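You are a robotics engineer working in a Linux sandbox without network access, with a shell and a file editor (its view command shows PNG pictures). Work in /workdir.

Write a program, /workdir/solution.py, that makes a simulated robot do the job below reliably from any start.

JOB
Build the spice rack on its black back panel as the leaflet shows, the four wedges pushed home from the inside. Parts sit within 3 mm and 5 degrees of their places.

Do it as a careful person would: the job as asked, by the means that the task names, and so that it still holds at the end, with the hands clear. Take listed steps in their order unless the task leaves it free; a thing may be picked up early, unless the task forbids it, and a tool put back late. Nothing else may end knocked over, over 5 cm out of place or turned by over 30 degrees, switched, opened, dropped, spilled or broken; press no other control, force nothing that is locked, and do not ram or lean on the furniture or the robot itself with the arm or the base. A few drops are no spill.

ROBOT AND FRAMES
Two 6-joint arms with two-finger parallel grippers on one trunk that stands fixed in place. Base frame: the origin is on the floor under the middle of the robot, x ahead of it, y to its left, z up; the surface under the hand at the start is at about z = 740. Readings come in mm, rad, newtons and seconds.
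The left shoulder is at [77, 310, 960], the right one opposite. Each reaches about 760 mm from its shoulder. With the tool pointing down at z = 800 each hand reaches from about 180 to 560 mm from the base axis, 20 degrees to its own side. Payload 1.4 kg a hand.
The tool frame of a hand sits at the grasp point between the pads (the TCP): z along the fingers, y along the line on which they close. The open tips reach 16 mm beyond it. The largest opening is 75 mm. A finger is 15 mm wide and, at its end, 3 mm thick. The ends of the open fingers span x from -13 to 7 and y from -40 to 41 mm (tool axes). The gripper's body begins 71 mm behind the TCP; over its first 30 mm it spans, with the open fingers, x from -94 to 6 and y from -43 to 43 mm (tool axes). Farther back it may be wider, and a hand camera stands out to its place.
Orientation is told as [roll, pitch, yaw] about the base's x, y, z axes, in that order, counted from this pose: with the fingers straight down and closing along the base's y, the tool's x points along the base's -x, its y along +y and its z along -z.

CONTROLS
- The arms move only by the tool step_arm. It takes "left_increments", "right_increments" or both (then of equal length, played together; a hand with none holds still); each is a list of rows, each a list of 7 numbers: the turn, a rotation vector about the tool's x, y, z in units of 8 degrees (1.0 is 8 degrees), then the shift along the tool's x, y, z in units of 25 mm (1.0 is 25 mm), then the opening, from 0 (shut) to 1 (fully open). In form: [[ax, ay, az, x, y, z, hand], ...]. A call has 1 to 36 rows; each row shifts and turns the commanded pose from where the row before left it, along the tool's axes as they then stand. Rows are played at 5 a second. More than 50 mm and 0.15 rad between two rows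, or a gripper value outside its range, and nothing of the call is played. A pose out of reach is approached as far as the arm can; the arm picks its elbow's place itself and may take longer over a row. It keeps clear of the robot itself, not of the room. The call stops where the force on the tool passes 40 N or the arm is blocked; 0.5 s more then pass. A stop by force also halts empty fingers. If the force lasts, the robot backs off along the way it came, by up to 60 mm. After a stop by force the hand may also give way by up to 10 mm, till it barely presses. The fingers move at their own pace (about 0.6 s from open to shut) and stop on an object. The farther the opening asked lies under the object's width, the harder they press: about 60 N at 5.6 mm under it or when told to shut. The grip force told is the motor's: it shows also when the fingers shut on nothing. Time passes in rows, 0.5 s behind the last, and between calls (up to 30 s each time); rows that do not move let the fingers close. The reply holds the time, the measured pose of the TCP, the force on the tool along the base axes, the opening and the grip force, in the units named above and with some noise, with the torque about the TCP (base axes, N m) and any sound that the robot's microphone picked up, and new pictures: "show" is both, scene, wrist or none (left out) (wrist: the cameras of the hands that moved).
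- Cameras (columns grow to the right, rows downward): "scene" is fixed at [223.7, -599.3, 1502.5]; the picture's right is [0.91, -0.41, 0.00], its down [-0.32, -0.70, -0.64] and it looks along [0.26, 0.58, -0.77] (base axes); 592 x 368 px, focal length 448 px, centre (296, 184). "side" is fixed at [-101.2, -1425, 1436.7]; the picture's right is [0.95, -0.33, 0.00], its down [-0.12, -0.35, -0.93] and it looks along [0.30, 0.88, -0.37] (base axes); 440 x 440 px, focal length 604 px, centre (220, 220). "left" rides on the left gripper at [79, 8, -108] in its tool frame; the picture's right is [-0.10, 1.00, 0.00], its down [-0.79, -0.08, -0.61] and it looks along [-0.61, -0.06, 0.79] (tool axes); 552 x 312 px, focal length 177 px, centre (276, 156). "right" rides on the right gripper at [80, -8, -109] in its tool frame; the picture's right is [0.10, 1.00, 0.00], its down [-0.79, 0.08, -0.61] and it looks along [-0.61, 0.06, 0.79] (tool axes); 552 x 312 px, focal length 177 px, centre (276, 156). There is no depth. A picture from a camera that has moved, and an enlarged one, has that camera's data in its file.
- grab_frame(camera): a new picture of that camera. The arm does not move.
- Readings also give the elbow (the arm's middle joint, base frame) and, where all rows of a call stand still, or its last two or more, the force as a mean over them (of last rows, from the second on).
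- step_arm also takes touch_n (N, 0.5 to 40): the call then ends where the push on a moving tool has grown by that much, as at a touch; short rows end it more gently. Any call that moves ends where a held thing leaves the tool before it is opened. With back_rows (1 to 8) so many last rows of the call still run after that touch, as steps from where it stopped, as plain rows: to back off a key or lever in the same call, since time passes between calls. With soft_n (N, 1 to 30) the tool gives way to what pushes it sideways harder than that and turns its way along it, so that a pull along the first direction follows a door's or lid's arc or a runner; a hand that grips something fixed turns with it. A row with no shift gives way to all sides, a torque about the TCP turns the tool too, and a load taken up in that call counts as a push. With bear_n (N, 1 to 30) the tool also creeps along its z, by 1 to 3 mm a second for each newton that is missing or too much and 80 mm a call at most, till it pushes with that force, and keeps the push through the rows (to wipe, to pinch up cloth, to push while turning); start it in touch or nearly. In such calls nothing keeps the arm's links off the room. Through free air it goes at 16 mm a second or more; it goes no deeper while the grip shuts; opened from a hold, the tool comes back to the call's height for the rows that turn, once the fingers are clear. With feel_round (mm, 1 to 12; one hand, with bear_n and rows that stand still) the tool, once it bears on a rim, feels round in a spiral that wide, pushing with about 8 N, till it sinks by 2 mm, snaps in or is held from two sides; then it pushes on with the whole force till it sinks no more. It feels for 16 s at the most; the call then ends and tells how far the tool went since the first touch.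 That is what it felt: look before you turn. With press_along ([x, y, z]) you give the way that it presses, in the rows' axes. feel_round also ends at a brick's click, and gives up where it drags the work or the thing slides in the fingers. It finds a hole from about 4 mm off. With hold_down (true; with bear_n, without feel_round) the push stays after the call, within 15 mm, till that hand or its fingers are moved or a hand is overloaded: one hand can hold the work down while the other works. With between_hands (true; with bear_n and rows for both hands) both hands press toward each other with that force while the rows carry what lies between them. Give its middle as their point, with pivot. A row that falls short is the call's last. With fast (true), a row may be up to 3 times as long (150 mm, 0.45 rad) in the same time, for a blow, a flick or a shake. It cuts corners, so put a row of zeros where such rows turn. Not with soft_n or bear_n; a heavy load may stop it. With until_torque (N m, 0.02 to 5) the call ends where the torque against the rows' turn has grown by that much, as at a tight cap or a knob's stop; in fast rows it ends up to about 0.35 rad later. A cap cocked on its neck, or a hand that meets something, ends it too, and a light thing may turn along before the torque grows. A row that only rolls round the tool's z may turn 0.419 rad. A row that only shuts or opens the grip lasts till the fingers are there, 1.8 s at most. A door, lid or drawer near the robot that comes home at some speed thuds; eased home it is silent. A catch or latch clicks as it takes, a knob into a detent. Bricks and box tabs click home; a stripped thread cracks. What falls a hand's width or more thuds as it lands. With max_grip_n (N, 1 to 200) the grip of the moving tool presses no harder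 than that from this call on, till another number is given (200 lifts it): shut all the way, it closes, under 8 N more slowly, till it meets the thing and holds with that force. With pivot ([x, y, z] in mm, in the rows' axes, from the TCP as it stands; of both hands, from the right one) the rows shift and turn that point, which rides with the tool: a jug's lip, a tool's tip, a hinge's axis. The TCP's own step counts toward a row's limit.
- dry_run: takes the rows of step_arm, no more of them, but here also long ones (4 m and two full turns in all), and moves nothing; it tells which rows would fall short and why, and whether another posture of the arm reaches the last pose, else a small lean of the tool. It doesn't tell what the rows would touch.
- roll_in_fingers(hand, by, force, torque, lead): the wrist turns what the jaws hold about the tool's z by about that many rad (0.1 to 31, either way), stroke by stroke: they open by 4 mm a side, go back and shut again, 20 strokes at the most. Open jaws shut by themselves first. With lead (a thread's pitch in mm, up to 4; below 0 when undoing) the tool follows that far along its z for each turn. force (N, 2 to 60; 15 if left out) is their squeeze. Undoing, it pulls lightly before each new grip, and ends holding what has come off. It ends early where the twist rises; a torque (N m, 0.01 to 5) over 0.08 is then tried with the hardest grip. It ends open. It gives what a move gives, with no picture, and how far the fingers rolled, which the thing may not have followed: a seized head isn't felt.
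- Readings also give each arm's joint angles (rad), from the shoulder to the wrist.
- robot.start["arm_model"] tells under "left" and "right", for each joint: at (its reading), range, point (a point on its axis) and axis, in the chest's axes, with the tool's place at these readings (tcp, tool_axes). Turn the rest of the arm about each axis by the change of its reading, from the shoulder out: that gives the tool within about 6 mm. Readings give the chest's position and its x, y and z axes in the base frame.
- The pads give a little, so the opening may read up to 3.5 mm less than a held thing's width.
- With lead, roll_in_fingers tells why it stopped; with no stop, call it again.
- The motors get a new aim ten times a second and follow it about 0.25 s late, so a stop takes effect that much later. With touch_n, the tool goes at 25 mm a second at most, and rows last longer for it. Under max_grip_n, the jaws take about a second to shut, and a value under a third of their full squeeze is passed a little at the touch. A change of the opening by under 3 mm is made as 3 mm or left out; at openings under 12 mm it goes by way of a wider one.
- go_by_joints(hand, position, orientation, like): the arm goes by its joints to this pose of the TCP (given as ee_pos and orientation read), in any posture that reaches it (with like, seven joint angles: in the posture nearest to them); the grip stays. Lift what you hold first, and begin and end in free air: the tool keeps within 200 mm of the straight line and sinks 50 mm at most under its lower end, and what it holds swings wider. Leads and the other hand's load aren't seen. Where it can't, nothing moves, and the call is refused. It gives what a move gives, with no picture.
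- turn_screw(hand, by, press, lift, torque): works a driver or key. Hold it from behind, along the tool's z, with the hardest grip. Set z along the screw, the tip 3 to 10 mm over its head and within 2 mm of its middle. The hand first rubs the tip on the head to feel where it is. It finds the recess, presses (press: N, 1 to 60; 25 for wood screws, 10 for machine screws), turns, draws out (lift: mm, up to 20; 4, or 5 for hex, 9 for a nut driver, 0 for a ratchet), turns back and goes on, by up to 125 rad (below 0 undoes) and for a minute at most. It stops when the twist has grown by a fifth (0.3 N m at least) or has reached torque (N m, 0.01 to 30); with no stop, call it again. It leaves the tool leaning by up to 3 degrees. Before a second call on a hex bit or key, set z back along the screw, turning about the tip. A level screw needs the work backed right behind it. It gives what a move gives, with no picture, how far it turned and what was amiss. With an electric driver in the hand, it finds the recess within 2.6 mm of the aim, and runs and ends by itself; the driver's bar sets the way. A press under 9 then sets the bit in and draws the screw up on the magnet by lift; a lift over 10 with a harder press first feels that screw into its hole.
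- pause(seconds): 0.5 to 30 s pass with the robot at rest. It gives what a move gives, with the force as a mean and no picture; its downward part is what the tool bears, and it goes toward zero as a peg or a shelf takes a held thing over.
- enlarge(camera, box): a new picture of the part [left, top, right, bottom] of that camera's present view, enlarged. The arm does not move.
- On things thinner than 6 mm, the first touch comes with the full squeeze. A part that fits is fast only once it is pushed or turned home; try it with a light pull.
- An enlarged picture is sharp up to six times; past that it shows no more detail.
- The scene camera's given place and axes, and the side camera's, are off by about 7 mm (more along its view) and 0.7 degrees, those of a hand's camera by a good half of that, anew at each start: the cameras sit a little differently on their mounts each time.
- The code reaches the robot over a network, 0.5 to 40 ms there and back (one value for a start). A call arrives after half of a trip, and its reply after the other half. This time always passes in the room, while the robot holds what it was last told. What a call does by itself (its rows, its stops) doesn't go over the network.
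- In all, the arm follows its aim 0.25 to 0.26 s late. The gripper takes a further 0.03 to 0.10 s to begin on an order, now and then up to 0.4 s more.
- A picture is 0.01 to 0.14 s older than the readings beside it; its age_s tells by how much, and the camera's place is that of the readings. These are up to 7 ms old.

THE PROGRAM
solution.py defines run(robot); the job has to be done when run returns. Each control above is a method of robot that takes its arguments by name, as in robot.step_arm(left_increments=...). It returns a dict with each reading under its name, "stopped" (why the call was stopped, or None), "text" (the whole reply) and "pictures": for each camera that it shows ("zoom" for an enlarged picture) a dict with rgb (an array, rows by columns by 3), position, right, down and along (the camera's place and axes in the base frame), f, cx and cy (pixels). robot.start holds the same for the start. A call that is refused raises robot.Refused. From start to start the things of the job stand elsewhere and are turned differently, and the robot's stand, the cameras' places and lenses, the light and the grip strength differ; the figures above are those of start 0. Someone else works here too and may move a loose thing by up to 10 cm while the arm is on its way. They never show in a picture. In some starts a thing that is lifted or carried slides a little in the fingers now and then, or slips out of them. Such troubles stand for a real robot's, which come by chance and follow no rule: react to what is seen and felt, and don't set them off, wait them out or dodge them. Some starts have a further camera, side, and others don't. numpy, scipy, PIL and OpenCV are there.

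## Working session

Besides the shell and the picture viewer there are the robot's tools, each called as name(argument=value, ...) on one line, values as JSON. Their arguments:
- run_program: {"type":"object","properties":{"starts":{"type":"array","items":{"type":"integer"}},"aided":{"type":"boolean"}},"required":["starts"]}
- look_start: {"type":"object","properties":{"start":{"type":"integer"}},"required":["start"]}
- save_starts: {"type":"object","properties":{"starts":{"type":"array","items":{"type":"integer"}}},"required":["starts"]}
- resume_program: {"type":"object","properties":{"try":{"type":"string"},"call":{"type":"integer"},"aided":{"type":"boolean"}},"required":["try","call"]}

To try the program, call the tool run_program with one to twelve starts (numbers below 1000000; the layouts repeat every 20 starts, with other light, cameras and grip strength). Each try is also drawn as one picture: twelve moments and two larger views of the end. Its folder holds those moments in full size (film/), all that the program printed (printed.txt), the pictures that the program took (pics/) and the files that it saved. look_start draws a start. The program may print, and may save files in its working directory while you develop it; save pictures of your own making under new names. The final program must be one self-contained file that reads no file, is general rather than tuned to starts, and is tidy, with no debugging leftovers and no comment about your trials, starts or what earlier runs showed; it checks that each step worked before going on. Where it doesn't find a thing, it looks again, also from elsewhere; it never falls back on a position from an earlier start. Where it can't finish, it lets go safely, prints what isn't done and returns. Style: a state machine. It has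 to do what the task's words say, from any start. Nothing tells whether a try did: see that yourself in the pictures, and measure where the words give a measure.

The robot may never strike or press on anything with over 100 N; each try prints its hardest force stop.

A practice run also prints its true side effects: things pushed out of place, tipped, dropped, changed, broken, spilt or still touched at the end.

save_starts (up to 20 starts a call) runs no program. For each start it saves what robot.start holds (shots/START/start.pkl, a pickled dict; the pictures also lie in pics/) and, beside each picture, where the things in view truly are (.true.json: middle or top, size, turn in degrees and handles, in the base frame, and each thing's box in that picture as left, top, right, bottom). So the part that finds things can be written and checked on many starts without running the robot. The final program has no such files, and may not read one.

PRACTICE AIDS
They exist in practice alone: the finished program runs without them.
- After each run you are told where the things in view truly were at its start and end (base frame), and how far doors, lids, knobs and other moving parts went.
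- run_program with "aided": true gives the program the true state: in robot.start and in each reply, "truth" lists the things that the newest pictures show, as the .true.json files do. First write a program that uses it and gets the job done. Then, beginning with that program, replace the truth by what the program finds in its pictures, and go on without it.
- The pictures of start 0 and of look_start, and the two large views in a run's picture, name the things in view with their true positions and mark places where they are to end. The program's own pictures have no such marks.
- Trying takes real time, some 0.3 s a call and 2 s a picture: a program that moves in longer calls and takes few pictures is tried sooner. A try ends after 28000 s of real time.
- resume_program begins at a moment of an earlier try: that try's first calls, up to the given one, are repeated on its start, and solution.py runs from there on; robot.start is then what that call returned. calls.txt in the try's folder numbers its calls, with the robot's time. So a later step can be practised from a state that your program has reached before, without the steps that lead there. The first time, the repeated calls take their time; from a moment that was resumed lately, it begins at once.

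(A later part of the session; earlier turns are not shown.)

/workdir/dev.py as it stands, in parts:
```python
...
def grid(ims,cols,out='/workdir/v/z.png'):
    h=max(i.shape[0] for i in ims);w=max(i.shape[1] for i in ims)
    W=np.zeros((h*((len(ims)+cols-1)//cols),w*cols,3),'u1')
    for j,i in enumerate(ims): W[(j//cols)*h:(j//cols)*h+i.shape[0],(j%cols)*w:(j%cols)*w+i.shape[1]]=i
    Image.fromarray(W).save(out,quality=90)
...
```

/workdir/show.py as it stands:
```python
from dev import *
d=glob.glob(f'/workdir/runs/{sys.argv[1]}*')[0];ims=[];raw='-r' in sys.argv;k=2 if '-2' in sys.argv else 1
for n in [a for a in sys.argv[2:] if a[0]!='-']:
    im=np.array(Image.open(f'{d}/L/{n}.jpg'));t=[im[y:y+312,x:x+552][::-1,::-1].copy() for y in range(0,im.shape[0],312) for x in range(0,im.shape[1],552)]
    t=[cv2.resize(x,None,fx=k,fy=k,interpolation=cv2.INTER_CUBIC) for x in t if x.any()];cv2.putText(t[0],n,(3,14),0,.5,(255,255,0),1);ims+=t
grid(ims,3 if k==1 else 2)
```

View /workdir/runs/032_start60/film.png

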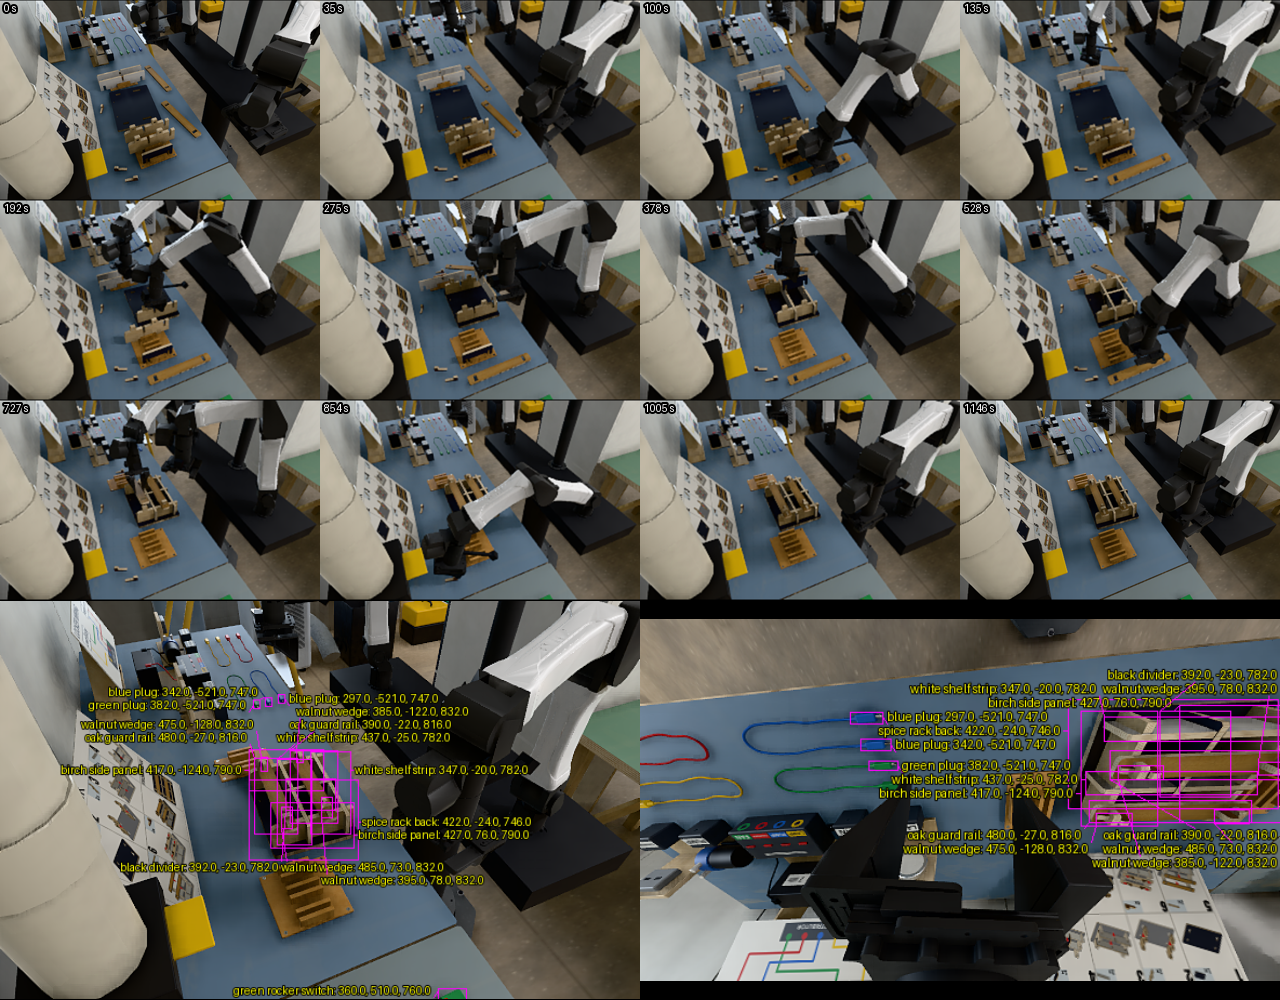

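```bash
cd /workdir; cut -c1-520 runs/032_start63/log.txt | head -n -42
```

```text
 survey c4 171s ba 1.2/0.2 si 1.4/-0.2 sh 0.4/-0.2 ra 1.7/-0.2 we 0.7/-178.1 we 2.1/-0.4 si 1.2/-0.2 sh 0.5/-0.2 ra 1.1/-0.0 we 1.0/-0.6 we 1.1/-1.3 di 1.5/-0.3
choose 12s right rail u-30 turn0 tilt8 cost 4.5 from (280 142|93) to (256 88|90)
 pick_up c43 L1(0.80) L2(0.85) put_down c61 L3(0.98) td(2.6 2N) td(3.1 7N) td(5.7 10N) L4(0.88)
choose 10s right back u118 turn90 tilt10 cost 1.9 from (463 -14|-91) to (412 -32|-90)
 draw_back_near c73 L5(0.75) L6(0.73) L7(0.89) L8(0.84) L9(0.78)
choose 4s left side u-20 turn0 tilt8 cost 1.0 from (451 209|-0) SLOT (-100 0|90)
 pick_up c95 L10(0.89) L11(0.88) line_up c109 L12(0.94) eyes 2 mirror 1
 insert0 c118 home*3 L13(0.92)[0.5 -2.2 15.1|0.5 -2.4 15.4] Fz0 push[0.2 -1.3 9.7|0.2 -1.2 9.3][0.4 2.3 8.0|0.4 2.5 7.7][-0.1 1.5 6.5|-0.1 1.2 5.6] L14(0.81)[-0.3 -0.0 6.9|-0.3 -0.4 5.9] Fz1 ->1
 insert1 c136 push[-1.2 -0.4 -0.7|-1.2 -0.7 -1.6] L15(0.78)[-0.3 0.4 -0.3|-0.3 0.2 -0.3] Fz4 ->2
 release c143 L16(0.77) off 0.4
choose 0s left side u-20 turn0 tilt24 cost 3.0 from (451 154|-0) SLOT (100 0|90)
 pick_up c152 L17(0.92) L18(0.97) line_up c167 L19(0.94) eyes 2 mirror 1
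 insert0 c176 home*10 L22(0.93)[-0.9 -1.0 14.2|-0.9 -1.4 13.7] Fz1 push[-0.5 -1.0 9.4|-0.5 -1.2 8.6][1.1 2.2 6.9|1.0 3.0 7.2][0.0 1.1 4.8|0.0 1.1 4.2] L23(0.98)[-0.2 -0.5 5.6|-0.2 -0.7 5.8] Fz-1 ->1
 insert1 c213 push[-1.0 -0.1 -1.4|-1.0 -0.1 -1.7] L24(0.94)[-0.3 0.1 -0.2|-0.3 0.1 0.2] Fz3 ->2
 release c220 L25(0.88) off 0.4
choose 2s right shelf u-48 turn0 tilt8 cost 0.8 from (450 -270|-0) SLOT (0 -75|180)
 pick_up c229 L26(0.95) L27(0.95) line_up c241 L28(0.93) eyes 2 mirror 1
 insert0 c250 home*6 L31(0.88)[0.2 -0.8 62.8|0.2 -0.0 62.5] Fz1 push[-0.3 0.3 52.2|-0.3 1.1 52.3] L32(0.87)[-0.2 0.0 52.5|-0.2 0.7 52.1] Fz0 ->1
 insert1 c281 home*1 L33(0.80)[0.1 -0.1 32.2|0.1 0.4 31.6] Fz2 push[-0.1 -1.0 22.9|-0.0 0.1 22.7] L34(0.83)[0.2 -0.1 23.1|0.2 0.3 22.5] Fz1 ->2
 insert2 c295 push[-1.7 0.2 -1.5|-1.7 0.6 -0.9] L35(0.83)[-0.1 0.4 0.1|-0.1 0.5 -0.3] Fz9 ->3
 release c302 L36(0.69) off 0.6
choose 2s right shelf u-48 turn0 tilt8 cost 0.9 from (450 -215|-0) SLOT (0 15|180)
 pick_up c311 L37(0.99) L38(0.97) line_up c323 L39(0.94) eyes 2 mirror 1
 insert0 c332 home*7 L41(0.86)[1.2 -0.5 63.3|1.2 -0.6 62.7] Fz1 push[-0.0 0.1 53.3|-0.0 0.2 52.8] L42(0.85)[0.3 -0.3 53.4|0.3 -0.1 52.7] Fz1 ->1
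 insert1 c358 home*2 L43(0.81)[0.1 -1.1 33.1|0.1 -1.1 32.8] Fz2 push[-1.0 0.2 23.9|-1.0 0.1 23.9] L44(0.86)[-0.3 -0.0 24.7|-0.3 -0.1 24.4] Fz1 ->2
 insert2 c373 push[-0.1 1.8 -1.5|-0.0 1.5 -0.3] L45(0.82)[-0.5 0.4 0.1|-0.5 0.5 0.2] Fz6 ->3
 release c380 L46(0.68) off 0.4
choose 1s left divider u0 turn0 tilt8 cost 1.1 from (451 264|-0) SLOT (0 -30|90)
 pick_up c389 L47(1.00) L48(0.98) line_up c404 L49(0.91 divider 2.6/0.5) eyes 2 mirror 1
 insert0 c414 home*8 L52(0.90)[0.5 1.1 61.9|0.5 1.3 62.1] Fz1 push[-0.2 -0.0 52.7|-0.2 0.2 53.0] L53(0.90)[0.3 -0.4 53.2|0.3 -0.0 53.4] Fz1 ->1
 insert1 c447 home*3 L55(0.90)[-0.5 -0.8 32.6|-0.5 -0.5 32.1] Fz1 push[0.3 0.3 25.4|0.3 0.2 24.9] L56(0.85)[0.1 -0.3 25.9|0.2 -0.2 25.2] Fz2 ->2
 insert2 c469 push[-0.1 0.5 -1.2|-0.1 0.3 -1.3] L57(0.71)[0.1 0.0 0.1|0.1 -0.3 -0.0] Fz8 ->3
 release c476 L58(0.65) off 0.4
choose 3s right rail u-30 turn0 tilt8 cost 0.9 from (256 88|90) SLOT (0 -32|180)
 pick_up c485 L59(0.85) L60(0.86) line_up c501 L61(0.91) eyes 2 mirror 1
 insert0 c510 home*3 L62(0.92)[2.4 -1.0 30.7|4.7 -0.6 62.2] Fz1 push[1.9 -0.3 24.2|4.5 -0.5 57.3][-5.0 0.1 20.6|-1.7 1.0 57.6][-3.6 -0.7 16.9|-2.6 1.9 37.7] L63(0.85)[-2.0 0.0 19.8|-1.5 2.2 35.3] Fz-1 ->1
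 insert1 c528 home*4 L65(0.82)[-0.2 -0.3 20.7|-0.0 0.1 29.9] Fz-2 push[4.0 0.0 27.1|4.0 -0.1 25.2][-3.8 1.1 20.7|-3.8 1.4 24.3][0.3 1.4 21.9|0.3 0.7 23.0][-0.3 0.4 20.7|-0.3 0.5 18.2] L66(0.77)[-0.2 -0.3 19.6|-0.2 -0.1 19.5] Fz-1 ->2
 insert2 c554 push[-0.2 2.0 -1.4|-0.2 1.3 -0.2] L67(0.78)[-0.4 0.3 -0.1|-0.4 0.4 0.2] Fz3 ->3
 release c561 L68(0.78) off 0.2
choose 1s right rail u-30 turn0 tilt8 cost 1.5 from (276 -206|96) SLOT (0 58|180)
 pick_up c570 L69(0.73) L70(0.81) line_up c585 L71(0.83) eyes 1 mirror -1
 insert0 c590 home*3 L72(0.65)[2.5 -0.1 28.6|5.1 0.3 61.8] Fz1 push[3.0 0.2 23.5|5.6 0.4 56.6][-3.3 0.8 21.4|-0.1 1.6 57.7][-3.4 0.2 20.1|-2.3 1.2 40.7] L73(0.70)[-0.4 -0.2 21.9|0.3 0.3 38.5] Fz-2 ->1
 insert1 c602 home*1 L74(0.67)[-0.3 -0.2 20.5|0.0 0.8 31.0] Fz1 push[4.9 0.4 22.5|4.9 0.5 20.1][-2.2 0.2 19.5|-2.1 1.0 21.2][-0.5 0.4 21.0|-0.5 0.8 21.4][-0.6 0.1 21.3|-0.6 0.8 19.2] L75(0.77)[-0.5 -0.2 21.2|-0.4 0.2 19.3] Fz-1 ->2
 insert2 c613 push[2.2 0.7 0.2|2.2 0.5 -2.0] L76(0.73)[-0.1 0.3 0.5|-0.1 0.3 0.4] Fz8 ->3
 release c617 L77(0.73) off 0.6
choose 9s left wedge u-18 turn180 tilt8 cost 1.4 from (290 347|-101) SLOT (-101 -32|180)
 pick_up c623 L78(0.69 wedge 5.8/2.2) L79(0.65) line_up c637 L80(0.50 wedge 6.7/1.3 -shelf) eyes 1 mirror 1 feel_bed c641 td(-0.7 -1N) td(5.5 9N) L81(0.00 rival+13 -wedge)Setback: a wedge cannot be made out in the fingers

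 recover c645
 set_aside c645 put_down c645 L82(0.84 wedge 3.6/1.0) td(1.6 2N) td(6.7 19N) L83(0.62 rival+54 wedge 6.7/1.8)
 survey c658 63s back(417 -35 746|-90) wedge(452 -392 751|-31) wedge(581 -181 751|-5) wedge(256 54 751|90) wedge(592 291 751|-119)
choose 14s left wedge u-18 turn180 tilt0 cost 1.5 from (256 54|90) SLOT (-101 -32|180)
 pick_up c690 L84(0.44 rival+15) L85(0.55 rival+16 wedge 8.8/0.6) line_up c706 L86(0.93 rival+19 wedge 14.3/4.4 -shelf) eyes 1 mirror 1 feel_bed c710 td(3.1 8N) td(7.8 22N) L87(0.54 rival+11 wedge 0.9/3.1 f 2.5/0.3 -shelf) trim 6.4
 insert0 c717 home*1 L87(0.54 rival+11 wedge 0.9/3.1 f 2.5/0.3 -shelf)[-40.8 -4.2 4.2] Fz12 push[-39.0 -4.5 3.1][-38.5 -2.7 3.0][-36.0 2.0 2.9][-33.7 3.4 2.2] L88(0.76 back 3.9/0.1)[-41.0 5.2 1.9] Fz17 ->0 push[-35.9 5.6 1.3][-35.8 1.9 1.6][-34.4 2.7 2.1] L89(0.68 -back)[-35.9 3.0 1.8] Fz16 ->0
 back_off c729 L90(0.65 rival+10 back 4.9/0.3 -back) L91(0.61) L92(0.73) L93(0.81) line_up c741 L94(0.86 back 3.9/0.3) eyes 1 mirror 1 feel_bed c746 td(-0.1 -2N) td(6.9 11N) L95(0.88) trim 11.3
 insert0 c751 home*4 L96(0.88)[-38.6 -1.8 1.9] Fz9 push[-34.1 -2.9 0.6][-31.3 -0.4 0.8][-26.5 4.4 1.3][-21.8 4.2 1.8] L97(0.85 rival+29 wedge 5.7/12.9)[-26.6 4.3 10.6] Fz9 ->0 push[-21.6 4.6 1.8][-22.9 2.7 2.1][-22.4 2.8 2.4] L98(0.00 -side)Setback: a wedge cannot be made out in the fingers

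 recover c768
 set_aside c768 L99(0.44 back 4.5/0.2) L100(0.70 rival+20 wedge 3.4/2.7) L101(0.67) put_down c777 L102(0.81 rival+18 wedge 15.0/4.6) td(-4.2 -3N) td(3.5 10N) L103(0.60)
 survey c790 69s back(418 -35 746|-90) wedge(452 -392 751|-31) wedge(581 -181 751|-6) wedge(253 39 751|89) wedge(592 291 751|-119)
choose 5s left wedge u-18 turn180 tilt16 cost 2.4 from (253 39|89) SLOT (-101 -32|180)
 pick_up c827 L104(0.59) L105(0.55) line_up c845 L106(0.68 -rail) eyes 1 mirror 1 feel_bed c849 td(-1.2 -1N) td(3.3 5N) L107(0.70 rival+27 wedge 15.6/1.1 -shelf -rail) trim 15.6
 insert0 c855 home*4 L109(0.77 -rail)[-35.4 -1.3 1.2] Fz-1 push[-28.0 -0.9 1.7][-24.9 5.7 0.1][-23.1 5.0 1.2][-21.8 2.5 0.7] L110(0.83 back 2.6/0.1)[-25.7 3.9 1.6] Fz-1 ->0 push[-22.5 4.0 0.6][-22.2 -5.4 3.3][-22.2 -3.7 1.4] L111(0.96 back 2.5/0.6)[-24.9 -3.3 2.3] Fz-0 ->0
 back_off c874 L112(0.70 back 3.0/0.3) L113(0.68) line_up c880 L114(0.75 wedge 0.6/2.8 -rail) eyes 1 mirror 1 feel_bed c884 td(1.2 -1N) td(3.2 2N) L115(0.84 -shelf -rail) trim 16.6
 insert0 c889 home*4 L116(0.90 -shelf -rail)[-35.6 -1.6 0.6] Fz-0 push[-27.0 -2.4 0.8][-24.0 4.6 1.5][-23.4 4.9 1.6][-21.8 2.5 1.9] L117(0.92 back 2.9/0.1)[-26.3 3.8 2.2] Fz1 ->0 push[-23.2 4.1 0.5][-22.8 -4.7 2.3][-22.3 -3.8 1.4] L118(0.89 back 3.1/0.7)[-26.7 -3.8 1.6] Fz1 ->0
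 back_off c906 L119(0.79 back 3.1/0.3) L120(0.79) line_up c912 L121(0.79 -shelf) eyes 1 mirror -1 feel_bed c915 td(-2.8 -1N) td(2.5 3N) td(4.6 6N) L122(0.81) trim 15.4
 insert0 c922 home*2 L124(0.84 rival+9)[-33.8 -2.4 1.8] Fz-1 push[-28.3 -2.2 2.2][-29.2 4.8 2.3][-25.0 4.4 1.3][-22.7 3.5 0.8] L125(0.96)[-26.9 4.7 1.5] Fz-0 ->0 push[-25.7 6.1 1.1][-24.5 1.8 1.5][-24.2 2.7 2.1] L126(0.89)[-26.8 2.2 2.5] Fz-0 ->0
 back_off c939 L127(0.78 back 3.9/0.2) L128(0.79 -shelf) line_up c945 L129(0.76 -shelf) eyes 1 mirror -1 feel_bed c949 td(-1.9 -0N) td(3.2 2N) L130(0.77 wedge 2.1/2.3) trim 16.2
 insert0 c954 home*5 L131(0.80)[-36.2 -1.8 2.2] Fz3 push[-29.2 -0.7 1.7][-26.1 3.1 1.9][-25.3 6.7 2.1][-24.3 7.2 1.5] L132(0.86 back 3.0/0.1)[-27.7 8.6 2.4] Fz6 ->0 push[-26.3 9.7 2.1][-25.7 7.8 1.1][-25.9 8.1 1.2] L133(0.85)[-27.2 8.5 1.9] Fz7 ->0
 back_off c972 L134(0.81 back 4.4/0.3 -shelf) L135(0.77 -shelf) line_up c978 L136(0.77 -shelf) eyes 1 mirror 1 feel_bed c981 td(-2.5 -1N) td(4.2 4N) L137(0.87 -shelf) trim 17.0
 insert0 c987 home*6 L139(0.87 -shelf)[-33.6 -2.1 2.4] Fz2 push[-27.9 -2.2 1.6][-26.5 -0.5 1.4][-25.6 1.0 1.5][-24.2 -0.1 1.3] L140(0.92 back 2.7/0.2 -side)[-27.3 0.0 2.2] Fz4 ->0 push[-25.5 0.5 1.0][-25.5 -1.3 1.2][-24.9 -0.9 1.1] L141(0.92)[-27.8 -0.2 1.0] Fz4 ->0
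 back_off c1008 L142(0.87 back 4.4/0.3) L143(0.80) line_up c1014 L144(0.77 -shelf) eyes 1 mirror -1 feel_bed c1018 td(-0.4 -2N) td(4.2 7N) L145(0.81 wedge 0.3/1.6) trim 18.2
 insert0 c1023 home*4 L147(0.87)[-34.0 -2.3 1.5] Fz-0 push[-27.1 -1.7 1.1][-25.8 1.5 1.9][-24.6 1.9 2.2][-23.1 1.4 1.0] L148(0.93 back 2.5/0.1)[-26.8 0.4 2.1] Fz-1 ->0 push[-23.0 3.7 0.9][-22.3 0.6 0.9][-22.1 1.9 1.1] L149(0.92 back 3.1/0.8)[-26.9 -0.1 1.1] Fz0 ->0
 back_off c1042Setback: a wedge does not go in

 recover c1042
```

```bash
cd /workdir; for s in 60 61 62 64 65 66 67 68 69 70 71; do echo "== $s"; grep -m1 survey runs/032_start$s/log.txt; done | cut -c1-250; echo; grep -n -B6 -A6 "Setback" runs/032_start66/log.txt | cut -c1-400 | head -60
```

```text
== 60
 survey c4 162s ba 1.5/0.1 si 0.8/-0.0 sh 0.8/-0.0 ra 1.0/-0.4 we 3.2/0.7 we 2.2/0.9 si 0.7/-0.2 sh 0.9/-0.0 ra 1.3/-0.5 we 1.3/3.2 we 2.3/-0.6 di 1.0/-0.2
== 61
 survey c4 118s ba 0.8/-0.1 si 0.9/-0.2 sh 0.7/-0.0 ra 1.3/0.2 we 1.4/-0.4 we 2.5/-0.7 si 0.9/-0.2 sh 0.7/-0.0 ra 1.3/0.3 we 1.7/-1.5 we 1.2/0.5 di 1.3/-0.3
== 62
 survey c4 166s ba 1.7/0.1 si 1.8/-0.3 sh 0.6/-0.2 ra 1.7/-0.6 we 1.2/0.8 we 2.2/0.5 si 1.6/-0.2 sh 0.4/-0.1 ra 2.8/-0.4 we 0.9/0.6 we 1.9/1.6 di 2.0/-0.3
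== 64
 survey c4 130s ba 0.4/-0.1 si 0.6/-0.1 sh 0.6/-0.0 ra 0.4/-0.1 we 0.5/0.6 we 1.3/1.4 si 0.6/-0.1 sh 0.7/-0.0 ra 0.6/0.2 we 1.3/1.4 we 1.2/-0.7 di 0.9/-0.1
== 65
 survey c4 161s ba 2.8/0.2 si 1.8/-0.0 sh 1.7/0.0 ra 2.5/-0.5 we 2.5/-0.6 we 2.2/-0.0 si 1.7/-0.1 sh 1.7/0.0 ra 2.2/0.6 we 1.8/-0.7 we 1.9/-0.0 di 2.0/-0.1
== 66
 survey c4 162s ba 1.4/0.4 si 1.1/-0.0 sh 0.8/0.0 ra 0.5/-0.2 we 2.0/-1.1 we 1.5/-0.3 si 1.1/-0.1 sh 1.1/0.1 ra 0.9/-0.3 we 0.8/1.1 we 1.6/0.2 di 1.4/-0.1
== 67
 survey c4 170s ba 0.9/-0.0 si 1.1/-0.2 sh 0.4/-0.1 ra 1.2/-0.4 we 1.4/1.2 we 1.4/-0.4 si 1.0/-0.2 sh 0.3/-0.1 ra 1.2/-0.1 we 1.8/0.1 we 1.2/0.5 di 1.4/-0.2
== 68
 survey c4 132s ba 1.1/0.5 si 0.7/0.1 sh 1.2/0.3 ra 0.4/-0.1 we 0.2/0.3 we 1.3/-0.1 si 0.3/0.0 sh 1.4/0.3 ra 2.1/0.4 we 2.1/0.9 we 2.4/-0.1 di 0.7/-0.0
== 69
 survey c4 168s ba 0.7/0.3 si 0.4/-0.1 sh 1.0/-0.0 ra 0.4/-0.0 we 0.9/-0.3 we 2.0/-1.5 si 0.4/-0.2 sh 1.0/-0.1 ra 0.8/-0.0 we 1.3/-2.5 we 1.3/-0.5 di 0.4/-0.3
== 70
 survey c4 127s ba 2.0/-0.0 si 1.4/-0.1 sh 0.7/-0.1 ra 1.0/0.1 we 2.1/-1.2 we 1.9/-0.1 si 1.4/-0.1 sh 0.7/-0.1 ra 2.4/-0.5 we 0.8/-0.6 we 0.5/-0.6 di 1.3/-0.1
== 71
 survey c7 155s ba 3.0/-0.0 si 1.5/0.1 sh 2.1/0.1 ra 1.9/0.0 we 1.4/0.7 we 2.3/0.3 si 1.5/0.1 sh 2.1/0.1 ra 2.9/0.1 we 2.1/0.4 we 2.8/-0.6 di 1.7/-0.1

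57- pick_up c684 L90(1.00) L91(1.00) line_up c697 L92(1.00) eyes 1 mirror 1 feel_bed c701 td(-0.8 -0N) td(3.5 6N) L93(0.97) trim 0.1
58- insert0 c706 home*3 L95(1.00)[-33.0 -2.9 0.9] Fz-1 push[-28.1 -3.4 1.1][-26.6 0.8 2.3][-24.1 0.5 1.2][-12.5 -0.9 1.0] L96(1.00)[-13.5 -0.6 0.6] Fz1 ->1
59- insert1 c719 push[3.7 -1.2 1.2] L97(0.97)[1.1 -0.6 1.6] Fz0 ->2
60- release c722 L98(0.98) off 0.5
61-choose 7s left wedge u-18 turn0 tilt8 cost 5.3 from (569 323|71) to (252 -40|-90)
62- pick_up c727 TEXT c729 stopped in row 11 (left hand): the arm was blocked (forearm on something outside); the commanded pose is now the measured one
63:Setback: the left arm was stopped: stopped in row 11 (left hand): the arm was blocked (forearm on something outside); the commanded pose is now the measured one
64-
65- recover c729
66- survey c729 52s back(427 -33 746|-86) wedge(567 323 751|71) wedge(564 -381 751|109)
67-choose 4s left wedge u-18 turn0 tilt16 cost 5.3 from (567 323|71) to (252 -40|-90)
68- pick_up c763 L99(0.86) L100(0.79) put_down c776 L101(0.00) td(1.4 3N) td(3.6 11N) L102(0.82)
69-choose 1s right wedge u-18 turn180 tilt8 cost 2.1 from (252 -40|-90) SLOT (101 58|0)
70- pick_up c788 L103(1.00) L104(1.00) line_up c800 L105(1.00) eyes 1 mirror 1 feel_bed c804 td(-4.1 0N) td(4.4 4N) L106(0.94) trim 0.6
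71- insert0 c810 home*6 L108(0.98)[-33.8 -1.7 1.5] Fz-0 push[-27.5 -2.1 2.1][-27.2 0.7 2.9][-23.3 0.2 1.5][-13.5 -0.1 1.5] L109(1.00)[-15.4 -0.2 1.7] Fz-0 ->1
72- insert1 c826 push[2.6 -1.2 1.2] L110(0.97)[1.3 -0.1 1.2] Fz-0 ->2
73: release c829 L111(1.00) off 0.3Setback: no wedge is in sight and in reach
74-
75- recover c834
76: survey c834 63s back(427 -33 746|-86) wedge(564 -381 751|108)Setback: no wedge is in sight and in reach
77-
78- recover c871
79: survey c871 48s back(427 -33 746|-86) wedge(564 -381 751|109)Setback: no wedge is in sight and in reach
80-
81- recover c905
82- survey c905 52s back(428 -33 746|-86) wedge(565 -381 751|109)
83-choose 7s right wedge u-18 turn180 tilt38 cost 8.5 from (565 -381|109) to (280 128|-150)
84- pick_up c942 L112(1.00) L113(1.00) put_down c956 TEXT c957 right hand : row 26 (row 26: the arm would meet the robot's body; short by 24.0 mm and 0.052 rad)
85- TEXT c958 right hand : row 7 (row 7: the arm would meet the robot's body; short by 27.0 mm and 0.07 rad)
86- TEXT c959 right hand : row 17 (row 17: the arm would meet the robot's body; short by 29.0 mm and 0.07 rad)
87:Setback: the right arm cannot get to where it is needed
88-
89- recover c959
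90- set_aside c959 put_down c959 TEXT c960 right hand : row 1 (row 1: the arm would meet the robot's body; short by 14.0 mm and 0.035 rad)
91- TEXT c961 right hand : row 7 (row 7: the arm would meet the robot's body; short by 30.0 mm and 0.087 rad)
92- TEXT c962 right hand : row 17 (row 17: the arm would meet the robot's body; short by 28.0 mm and 0.07 rad)
93:Setback: the right arm cannot get to where it is needed
94-
95- recover c962
96- set_aside c962 put_down c962 TEXT c963 right hand : row 1 (row 1: the arm would meet the robot's body; short by 14.0 mm and 0.035 rad)
97- TEXT c964 right hand : row 7 (row 7: the arm would meet the robot's body; short by 30.0 mm and 0.087 rad)
98- TEXT c965 right hand : row 17 (row 17: the arm would meet the robot's body; short by 27.0 mm and 0.07 rad)
99:Setback: the right arm cannot get to where it is needed
100-
101- recover c965
102- set_aside c965 put_down c965 TEXT c966 right hand : row 1 (row 1: the arm would meet the robot's body; short by 16.0 mm and 0.035 rad)
103- TEXT c967 right hand : row 7 (row 7: the arm would meet the robot's body; short by 31.0 mm and 0.087 rad)
104- TEXT c968 right hand : row 17 (row 17: the arm would meet the robot's body; short by 26.0 mm and 0.07 rad)
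105:Setback: the right arm cannot get to where it is needed
106-
107- recover c968
108- set_aside c968 put_down c968 TEXT c969 right hand : row 1 (row 1: the arm would meet the robot's body; short by 14.0 mm and 0.035 rad)
109- TEXT c970 right hand : row 7 (row 7: the arm would meet the robot's body; short by 31.0 mm and 0.087 rad)
110- TEXT c971 right hand : row 17 (row 17: the arm would meet the robot's body; short by 29.0 mm and 0.07 rad)
111:Setback: the right arm cannot get to where it is needed
112-
113- recover c971
114- set_aside c971 put_down c971 TEXT c972 right hand : row 1 (row 1: the arm would meet the robot's body; short by 14.0 mm and 0.035 rad)
115- TEXT c973 right hand : row 7 (row 7: the arm would meet the robot's body; short by 29.0 mm and 0.07 rad)
116- TEXT c974 right hand : row 17 (row 17: the arm would meet the robot's body; short by 30.0 mm and 0.07 rad)
```

```bash
cd /workdir; for s in 60 61 64 70; do echo "== $s"; grep -B2 -A4 "Setback" runs/032_start$s/log.txt | grep -v '^$' | cut -c1-330; done
```

```text
== 60
 release c460 L59(0.64) off 0.4
choose 1s right rail u-30 turn0 tilt8 cost 0.9 from (405 -352|-30) SLOT (0 -32|180)
 pick_up c469 L60(0.77) L61(0.74) line_up c480 L62(0.00 rival+13 -rail)Setback: a rail cannot be made out in the fingers
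 recover c488
 set_aside c488 put_down c489 L63(0.53 wedge 1.5/2.8) td(-0.3 2N) td(2.7 10N) td(4.7 20N) L64(0.68)
 survey c501 58s back(419 -31 746|-91) rail(440 338 745|-179) rail(378 -329 745|-60) wedge(489 -334 751|-17) wedge(621 309 751|-15) wedge(648 -78 751|67) wedge(646 256 751|160)
== 61
 release c570 L71(0.61) off 0.2
choose 1s right rail u-30 turn0 tilt16 cost 1.3 from (606 -392|15) SLOT (0 58|180)
 pick_up c579 L72(0.73) L73(0.70) line_up c595 L74(0.00 -rail)Setback: a rail cannot be made out in the fingers
 recover c604
 set_aside c604 put_down c605 L75(0.48) td(1.7 1N) td(2.8 4N) td(5.1 6N) L76(0.63)
 survey c621 65s back(388 -85 746|-91) rail(594 -395 745|15) wedge(374 225 751|-143) wedge(342 -376 751|-169) wedge(439 -392 751|-156) wedge(697 181 751|-16)
choose 1s right rail u-30 turn0 tilt8 cost 1.1 from (594 -395|15) SLOT (0 58|180)
 pick_up c657 L77(0.73) L78(0.72) line_up c673 L79(0.00 -rail)Setback: a rail cannot be made out in the fingers
 recover c683
 set_aside c683 put_down c684 L80(0.53) td(3.5 2N) td(3.0 5N) td(5.1 8N) L81(0.68)
 survey c700 78s back(388 -85 746|-91) rail(586 -376 745|30) wedge(374 225 751|-143) wedge(343 -376 751|-169) wedge(440 -392 751|-154) wedge(697 182 751|-16)
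choose 1s right rail u-30 turn0 tilt24 cost 2.2 from (586 -376|30) SLOT (0 58|180)
 pick_up c734 L82(0.76) L83(0.71) line_up c748 L84(0.00 -rail -shelf)Setback: a rail cannot be made out in the fingers
 recover c757
 set_aside c757 put_down c758 L85(0.49 -back) td(1.7 2N) td(10.0 17N) L86(0.00 -rail -back)Setback: a rail is not where it was
 recover c771
 survey c771 63s back(388 -85 746|-91) wedge(374 226 751|-143) wedge(342 -376 751|-169) wedge(439 -392 751|-155) wedge(696 182 751|-15) rail(577 -135 745|82)
choose 1s right rail u-30 turn0 tilt32 cost 3.7 from (577 -135|82) SLOT (0 58|180)
 pick_up c806 L87(0.00 -rail)Setback: a rail is not where it was
 recover c809
 survey c811 67s back(388 -85 746|-91) wedge(374 226 751|-143) wedge(343 -376 751|-168) wedge(440 -392 751|-154) wedge(696 182 751|-16) rail(577 -134 745|82)
choose 2s right rail u-55 turn0 tilt8 cost 4.1 from (577 -134|82) SLOT (0 58|180)
--
 insert0 c1129 home*4 L139(0.84)[-32.8 -2.4 1.1] Fz-0 push[-27.3 -1.6 1.0][-26.7 1.6 0.9][-22.1 1.1 2.2][-16.1 0.1 1.8] L140(0.57)[-17.2 -0.6 1.7] Fz-0 ->1
 insert1 c1143 push[2.3 1.1 1.3] L141(0.89 -divider)[1.1 0.2 1.3] Fz2 ->2
 release c1146 L142(0.93 -rail) off 0.7Setback: no wedge is in sight and in reach
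 recover c1151
 survey c1151 35s back(389 -90 746|-93) wedge(696 181 751|-16)
choose 2s left wedge u-18 turn0 tilt38 cost 12.9 from (696 181|-16) to (360 200|60)
== 64
 pick_up c520 L67(0.87) L68(0.88) line_up c532 L69(0.58) eyes 1 mirror 1
 insert0 c536 home*3 L71(0.70)[0.8 0.9 29.3|3.4 0.9 62.4] Fz2 push[1.1 0.2 24.3|3.7 -0.2 57.0][-3.3 -0.8 21.6|-0.4 -0.3 56.7][-4.0 -0.1 20.2|-3.1 0.5 39.8] L72(0.47)[-0.6 -0.3 20.1|0.4 -0.7 40.9] Fz-1 ->1
 insert1 c551 home*1 L73(0.41)[-0.8 -0.3 19.4|-0.5 0.9 29.3] Fz-1 push[5.1 0.0 22.7|5.2 0.0 20.4][-2.6 -1.0 20.3|-2.6 -0.2 22.7][-1.1 -0.9 21.5|-1.1 -0.1 22.0][-0.7 -1.4 21.8|-0.7 -0.9 19.4] L74(0.00 -rail)Setback: a rail cannot be made out in the fingers
 recover c562
 set_aside c562 L75(0.51 rival+19) L76(0.54) put_down c570 L77(0.94) td(0.9 2N) td(2.8 13N) td(4.3 23N) L78(0.88)
 survey c582 72s back(411 -35 746|-90) rail(351 245 744|-120) rail(308 -333 745|-89) wedge(299 312 751|-91) wedge(659 339 751|7) wedge(530 345 751|-94) wedge(638 -180 751|171)
== 70
 TEXT c577 left hand : row 1 (row 1: the arm would meet the robot's body; short by 18.0 mm and 0.0 rad)
 TEXT c578 left hand : row 1 (row 1: the arm would meet the robot's body; short by 17.0 mm and 0.0 rad)
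Setback: a rail is not where it was
 recover c579
 survey c581 67s back(384 -18 746|-89) wedge(503 309 751|-164) wedge(212 279 751|101) wedge(317 -352 751|87) wedge(519 -359 751|-128) rail(219 -193 744|84)
choose 3s left rail u30 turn180 tilt8 cost 2.1 from (219 -193|84) SLOT (0 58|180)
--
 TEXT c620 left hand : row 1 (row 1: the arm would meet the robot's body; short by 8.0 mm and 0.0 rad)
 L70(0.81) TEXT c624 left hand : row 1 (row 1: the arm would meet the robot's body; short by 7.0 mm and 0.0 rad)
Setback: the left arm fell short
 recover c624
 survey c626 70s back(384 -18 746|-89) wedge(503 309 751|-164) wedge(212 279 751|101) wedge(317 -352 751|88) wedge(519 -359 751|-128) rail(219 -196 744|83)
choose 2s left rail u30 turn180 tilt24 cost 2.7 from (219 -196|83) SLOT (0 58|180)
--
choose 9s left wedge u-18 turn180 tilt8 cost 1.3 from (503 309|-164) SLOT (-101 -32|180)
 pick_up c792 TEXT c794 stopped in row 9 (left hand): the arm was blocked (forearm on something outside); the commanded pose is now the measured one
Setback: the left arm was stopped: stopped in row 9 (left hand): the arm was blocked (forearm on something outside); the commanded pose is now the measured one
 recover c794
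 survey c794 TEXT c795 stopped in row 2 (left hand): the arm was blocked; the commanded pose is now the measured one
 1s back(385 -19 745|-89) wedge(503 309 751|-164) wedge(212 279 751|101) wedge(519 -358 751|-128)Setback: the left arm was stopped: stopped in row 2 (left hand): the arm was blocked; the commanded pose is now the measured one
 recover c795
 survey c795 60s back(385 -18 746|-89) wedge(503 309 751|-165) wedge(212 280 751|101) wedge(519 -358 751|-128)
choose 4s left wedge u-18 turn180 tilt0 cost 1.6 from (212 280|101) SLOT (-101 -32|180)
```

```bash
cd /workdir; python3 show.py 032_start60 62 60; cp v/z.png v/a.png; python3 show.py 032_start61 74 87 ; python3 - <<'E'
from dev import *
grid([np.array(Image.open(f'/workdir/v/{n}.png')) for n in 'az'],1,'/workdir/v/b.png')
E
```

```text
(no output)
```

View /workdir/v/b.png

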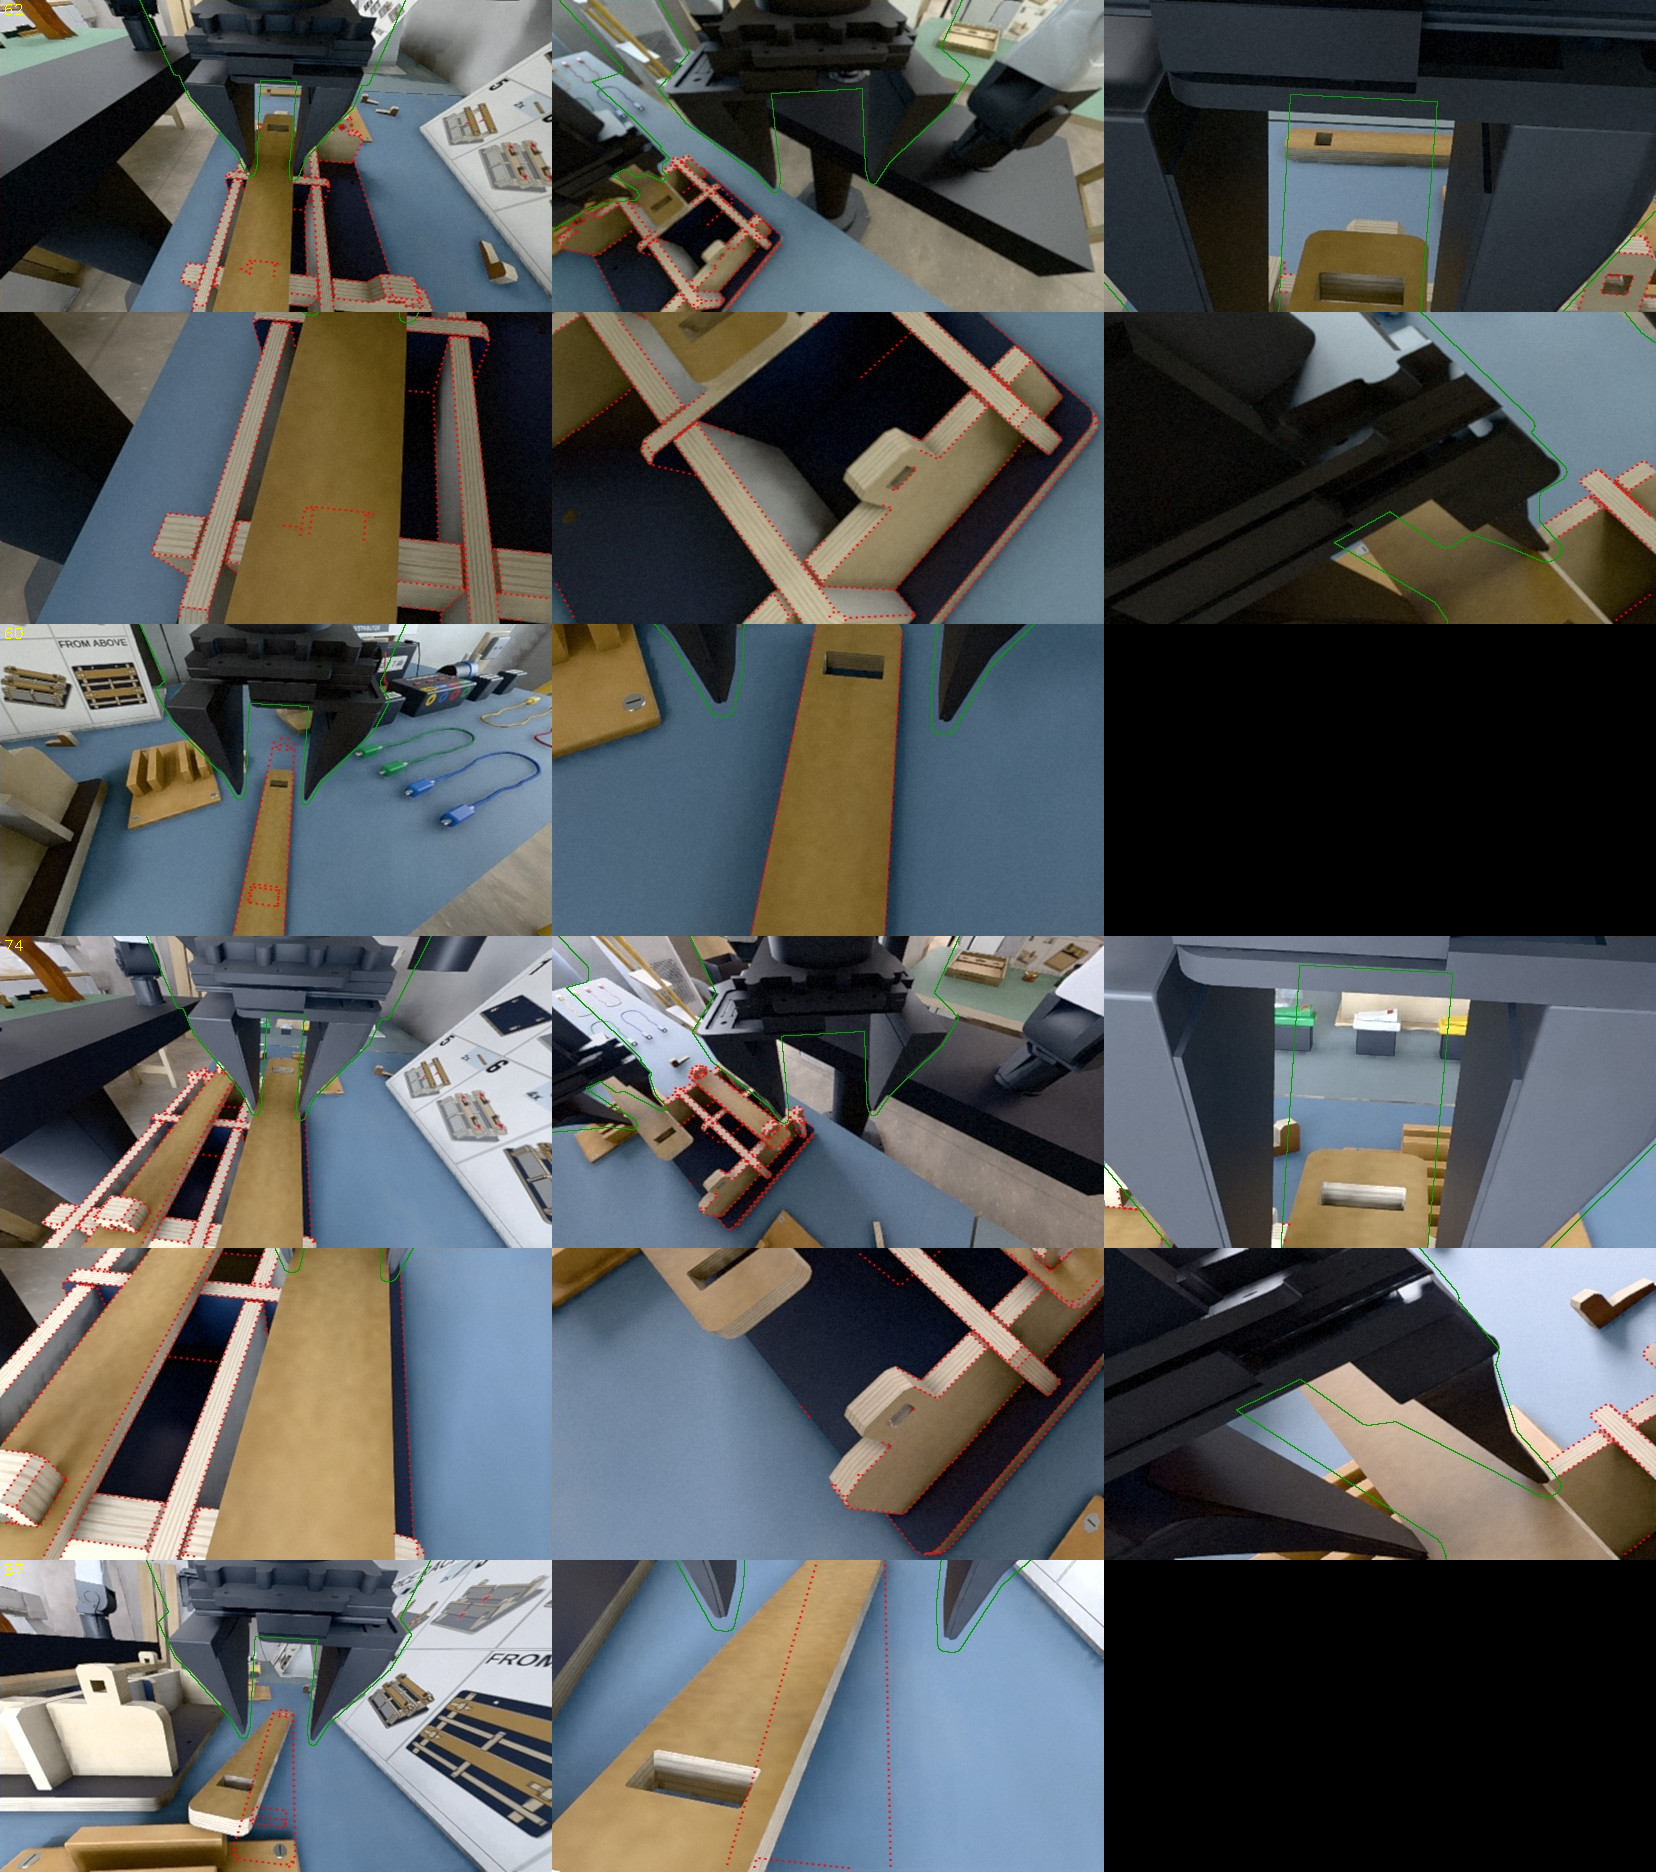

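```bash
cd /workdir; head -9 runs/032_start60/log.txt | cut -c1-250; head -9 runs/032_start61/log.txt | cut -c1-250; ls runs/032_start60/L | grep pkl | tr '\n' ' '; python3 show.py 032_start60 5 6 7 8
```

```text
 survey c4 162s ba 1.5/0.1 si 0.8/-0.0 sh 0.8/-0.0 ra 1.0/-0.4 we 3.2/0.7 we 2.2/0.9 si 0.7/-0.2 sh 0.9/-0.0 ra 1.3/-0.5 we 1.3/3.2 we 2.3/-0.6 di 1.0/-0.2
choose 23s left rail u30 turn180 tilt8 cost 4.4 from (329 114|103) to (440 336|180)
 pick_up c41 L1(0.61) L2(0.63) put_down c54 L3(0.89 f 2.6/0.3) td(-0.6 1N) td(3.7 10N) L4(0.74)
choose 4s right rail u-30 turn0 tilt8 cost 4.4 from (310 -202|98) to (404 -352|-30)
 pick_up c66 L5(0.63) L6(0.72 rival+102 rail 20.7/0.2) put_down c79 L7(0.53) td(-0.4 2N) td(3.0 12N) td(5.5 22N) L8(0.67)
choose 6s right back u118 turn90 tilt10 cost 1.9 from (500 -40|-95) to (414 -28|-90)
 draw_back_near c91 L9(0.74) L10(0.69) L11(0.83) L12(0.77) L13(0.80) L14(0.90)
choose 15s left side u-20 turn0 tilt8 cost 1.0 from (500 210|0) SLOT (-100 0|90)

 survey c4 118s ba 0.8/-0.1 si 0.9/-0.2 sh 0.7/-0.0 ra 1.3/0.2 we 1.4/-0.4 we 2.5/-0.7 si 0.9/-0.2 sh 0.7/-0.0 ra 1.3/0.3 we 1.7/-1.5 we 1.2/0.5 di 1.3/-0.3
choose 29s left rail u30 turn180 tilt16 cost 5.2 from (321 -204|101) to (532 288|180)
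 pick_up c39 L1(0.55) L2(0.55) put_down c54 L3(0.87) td(-0.7 1N) td(3.7 8N) L4(0.85)
choose 18s right rail u-30 turn0 tilt16 cost 6.0 from (297 81|91) to (604 -392|15)
 pick_up c67 L5(0.83 rival+179 rail 12.8/0.9) L6(0.73) put_down c82 L7(0.47) td(1.1 1N) td(3.1 6N) td(5.6 8N) L8(0.65 f 3.0/0.2)
choose 3s right back u118 turn90 tilt10 cost 1.9 from (519 -73|-112) to (388 -80|-90)
 draw_back_near c95 L9(0.70) L10(0.76) L11(0.80) L12(0.79) L13(0.80) L14(0.87)
choose 10s left side u-20 turn0 tilt8 cost 1.1 from (501 160|-0) SLOT (-100 0|90)
1.pkl 10.pkl 107.pkl 111.pkl 129.pkl 130.pkl 143.pkl 144.pkl 150.pkl 152.pkl 157.pkl 158.pkl 160.pkl 2.pkl 3.pkl 5.pkl 59.pkl 6.pkl 62.pkl 63.pkl 64.pkl 65.pkl 69.pkl 7.pkl 70.pkl 71.pkl 75.pkl 77.pkl 78.pkl 79.pkl 8.pkl 80.pkl 81.pkl 82.pkl 83.pkl 84.pkl 85.pkl 86.pkl 87.pkl 88.pkl 89.pkl 90.pkl 91.pkl 95.pkl 
```

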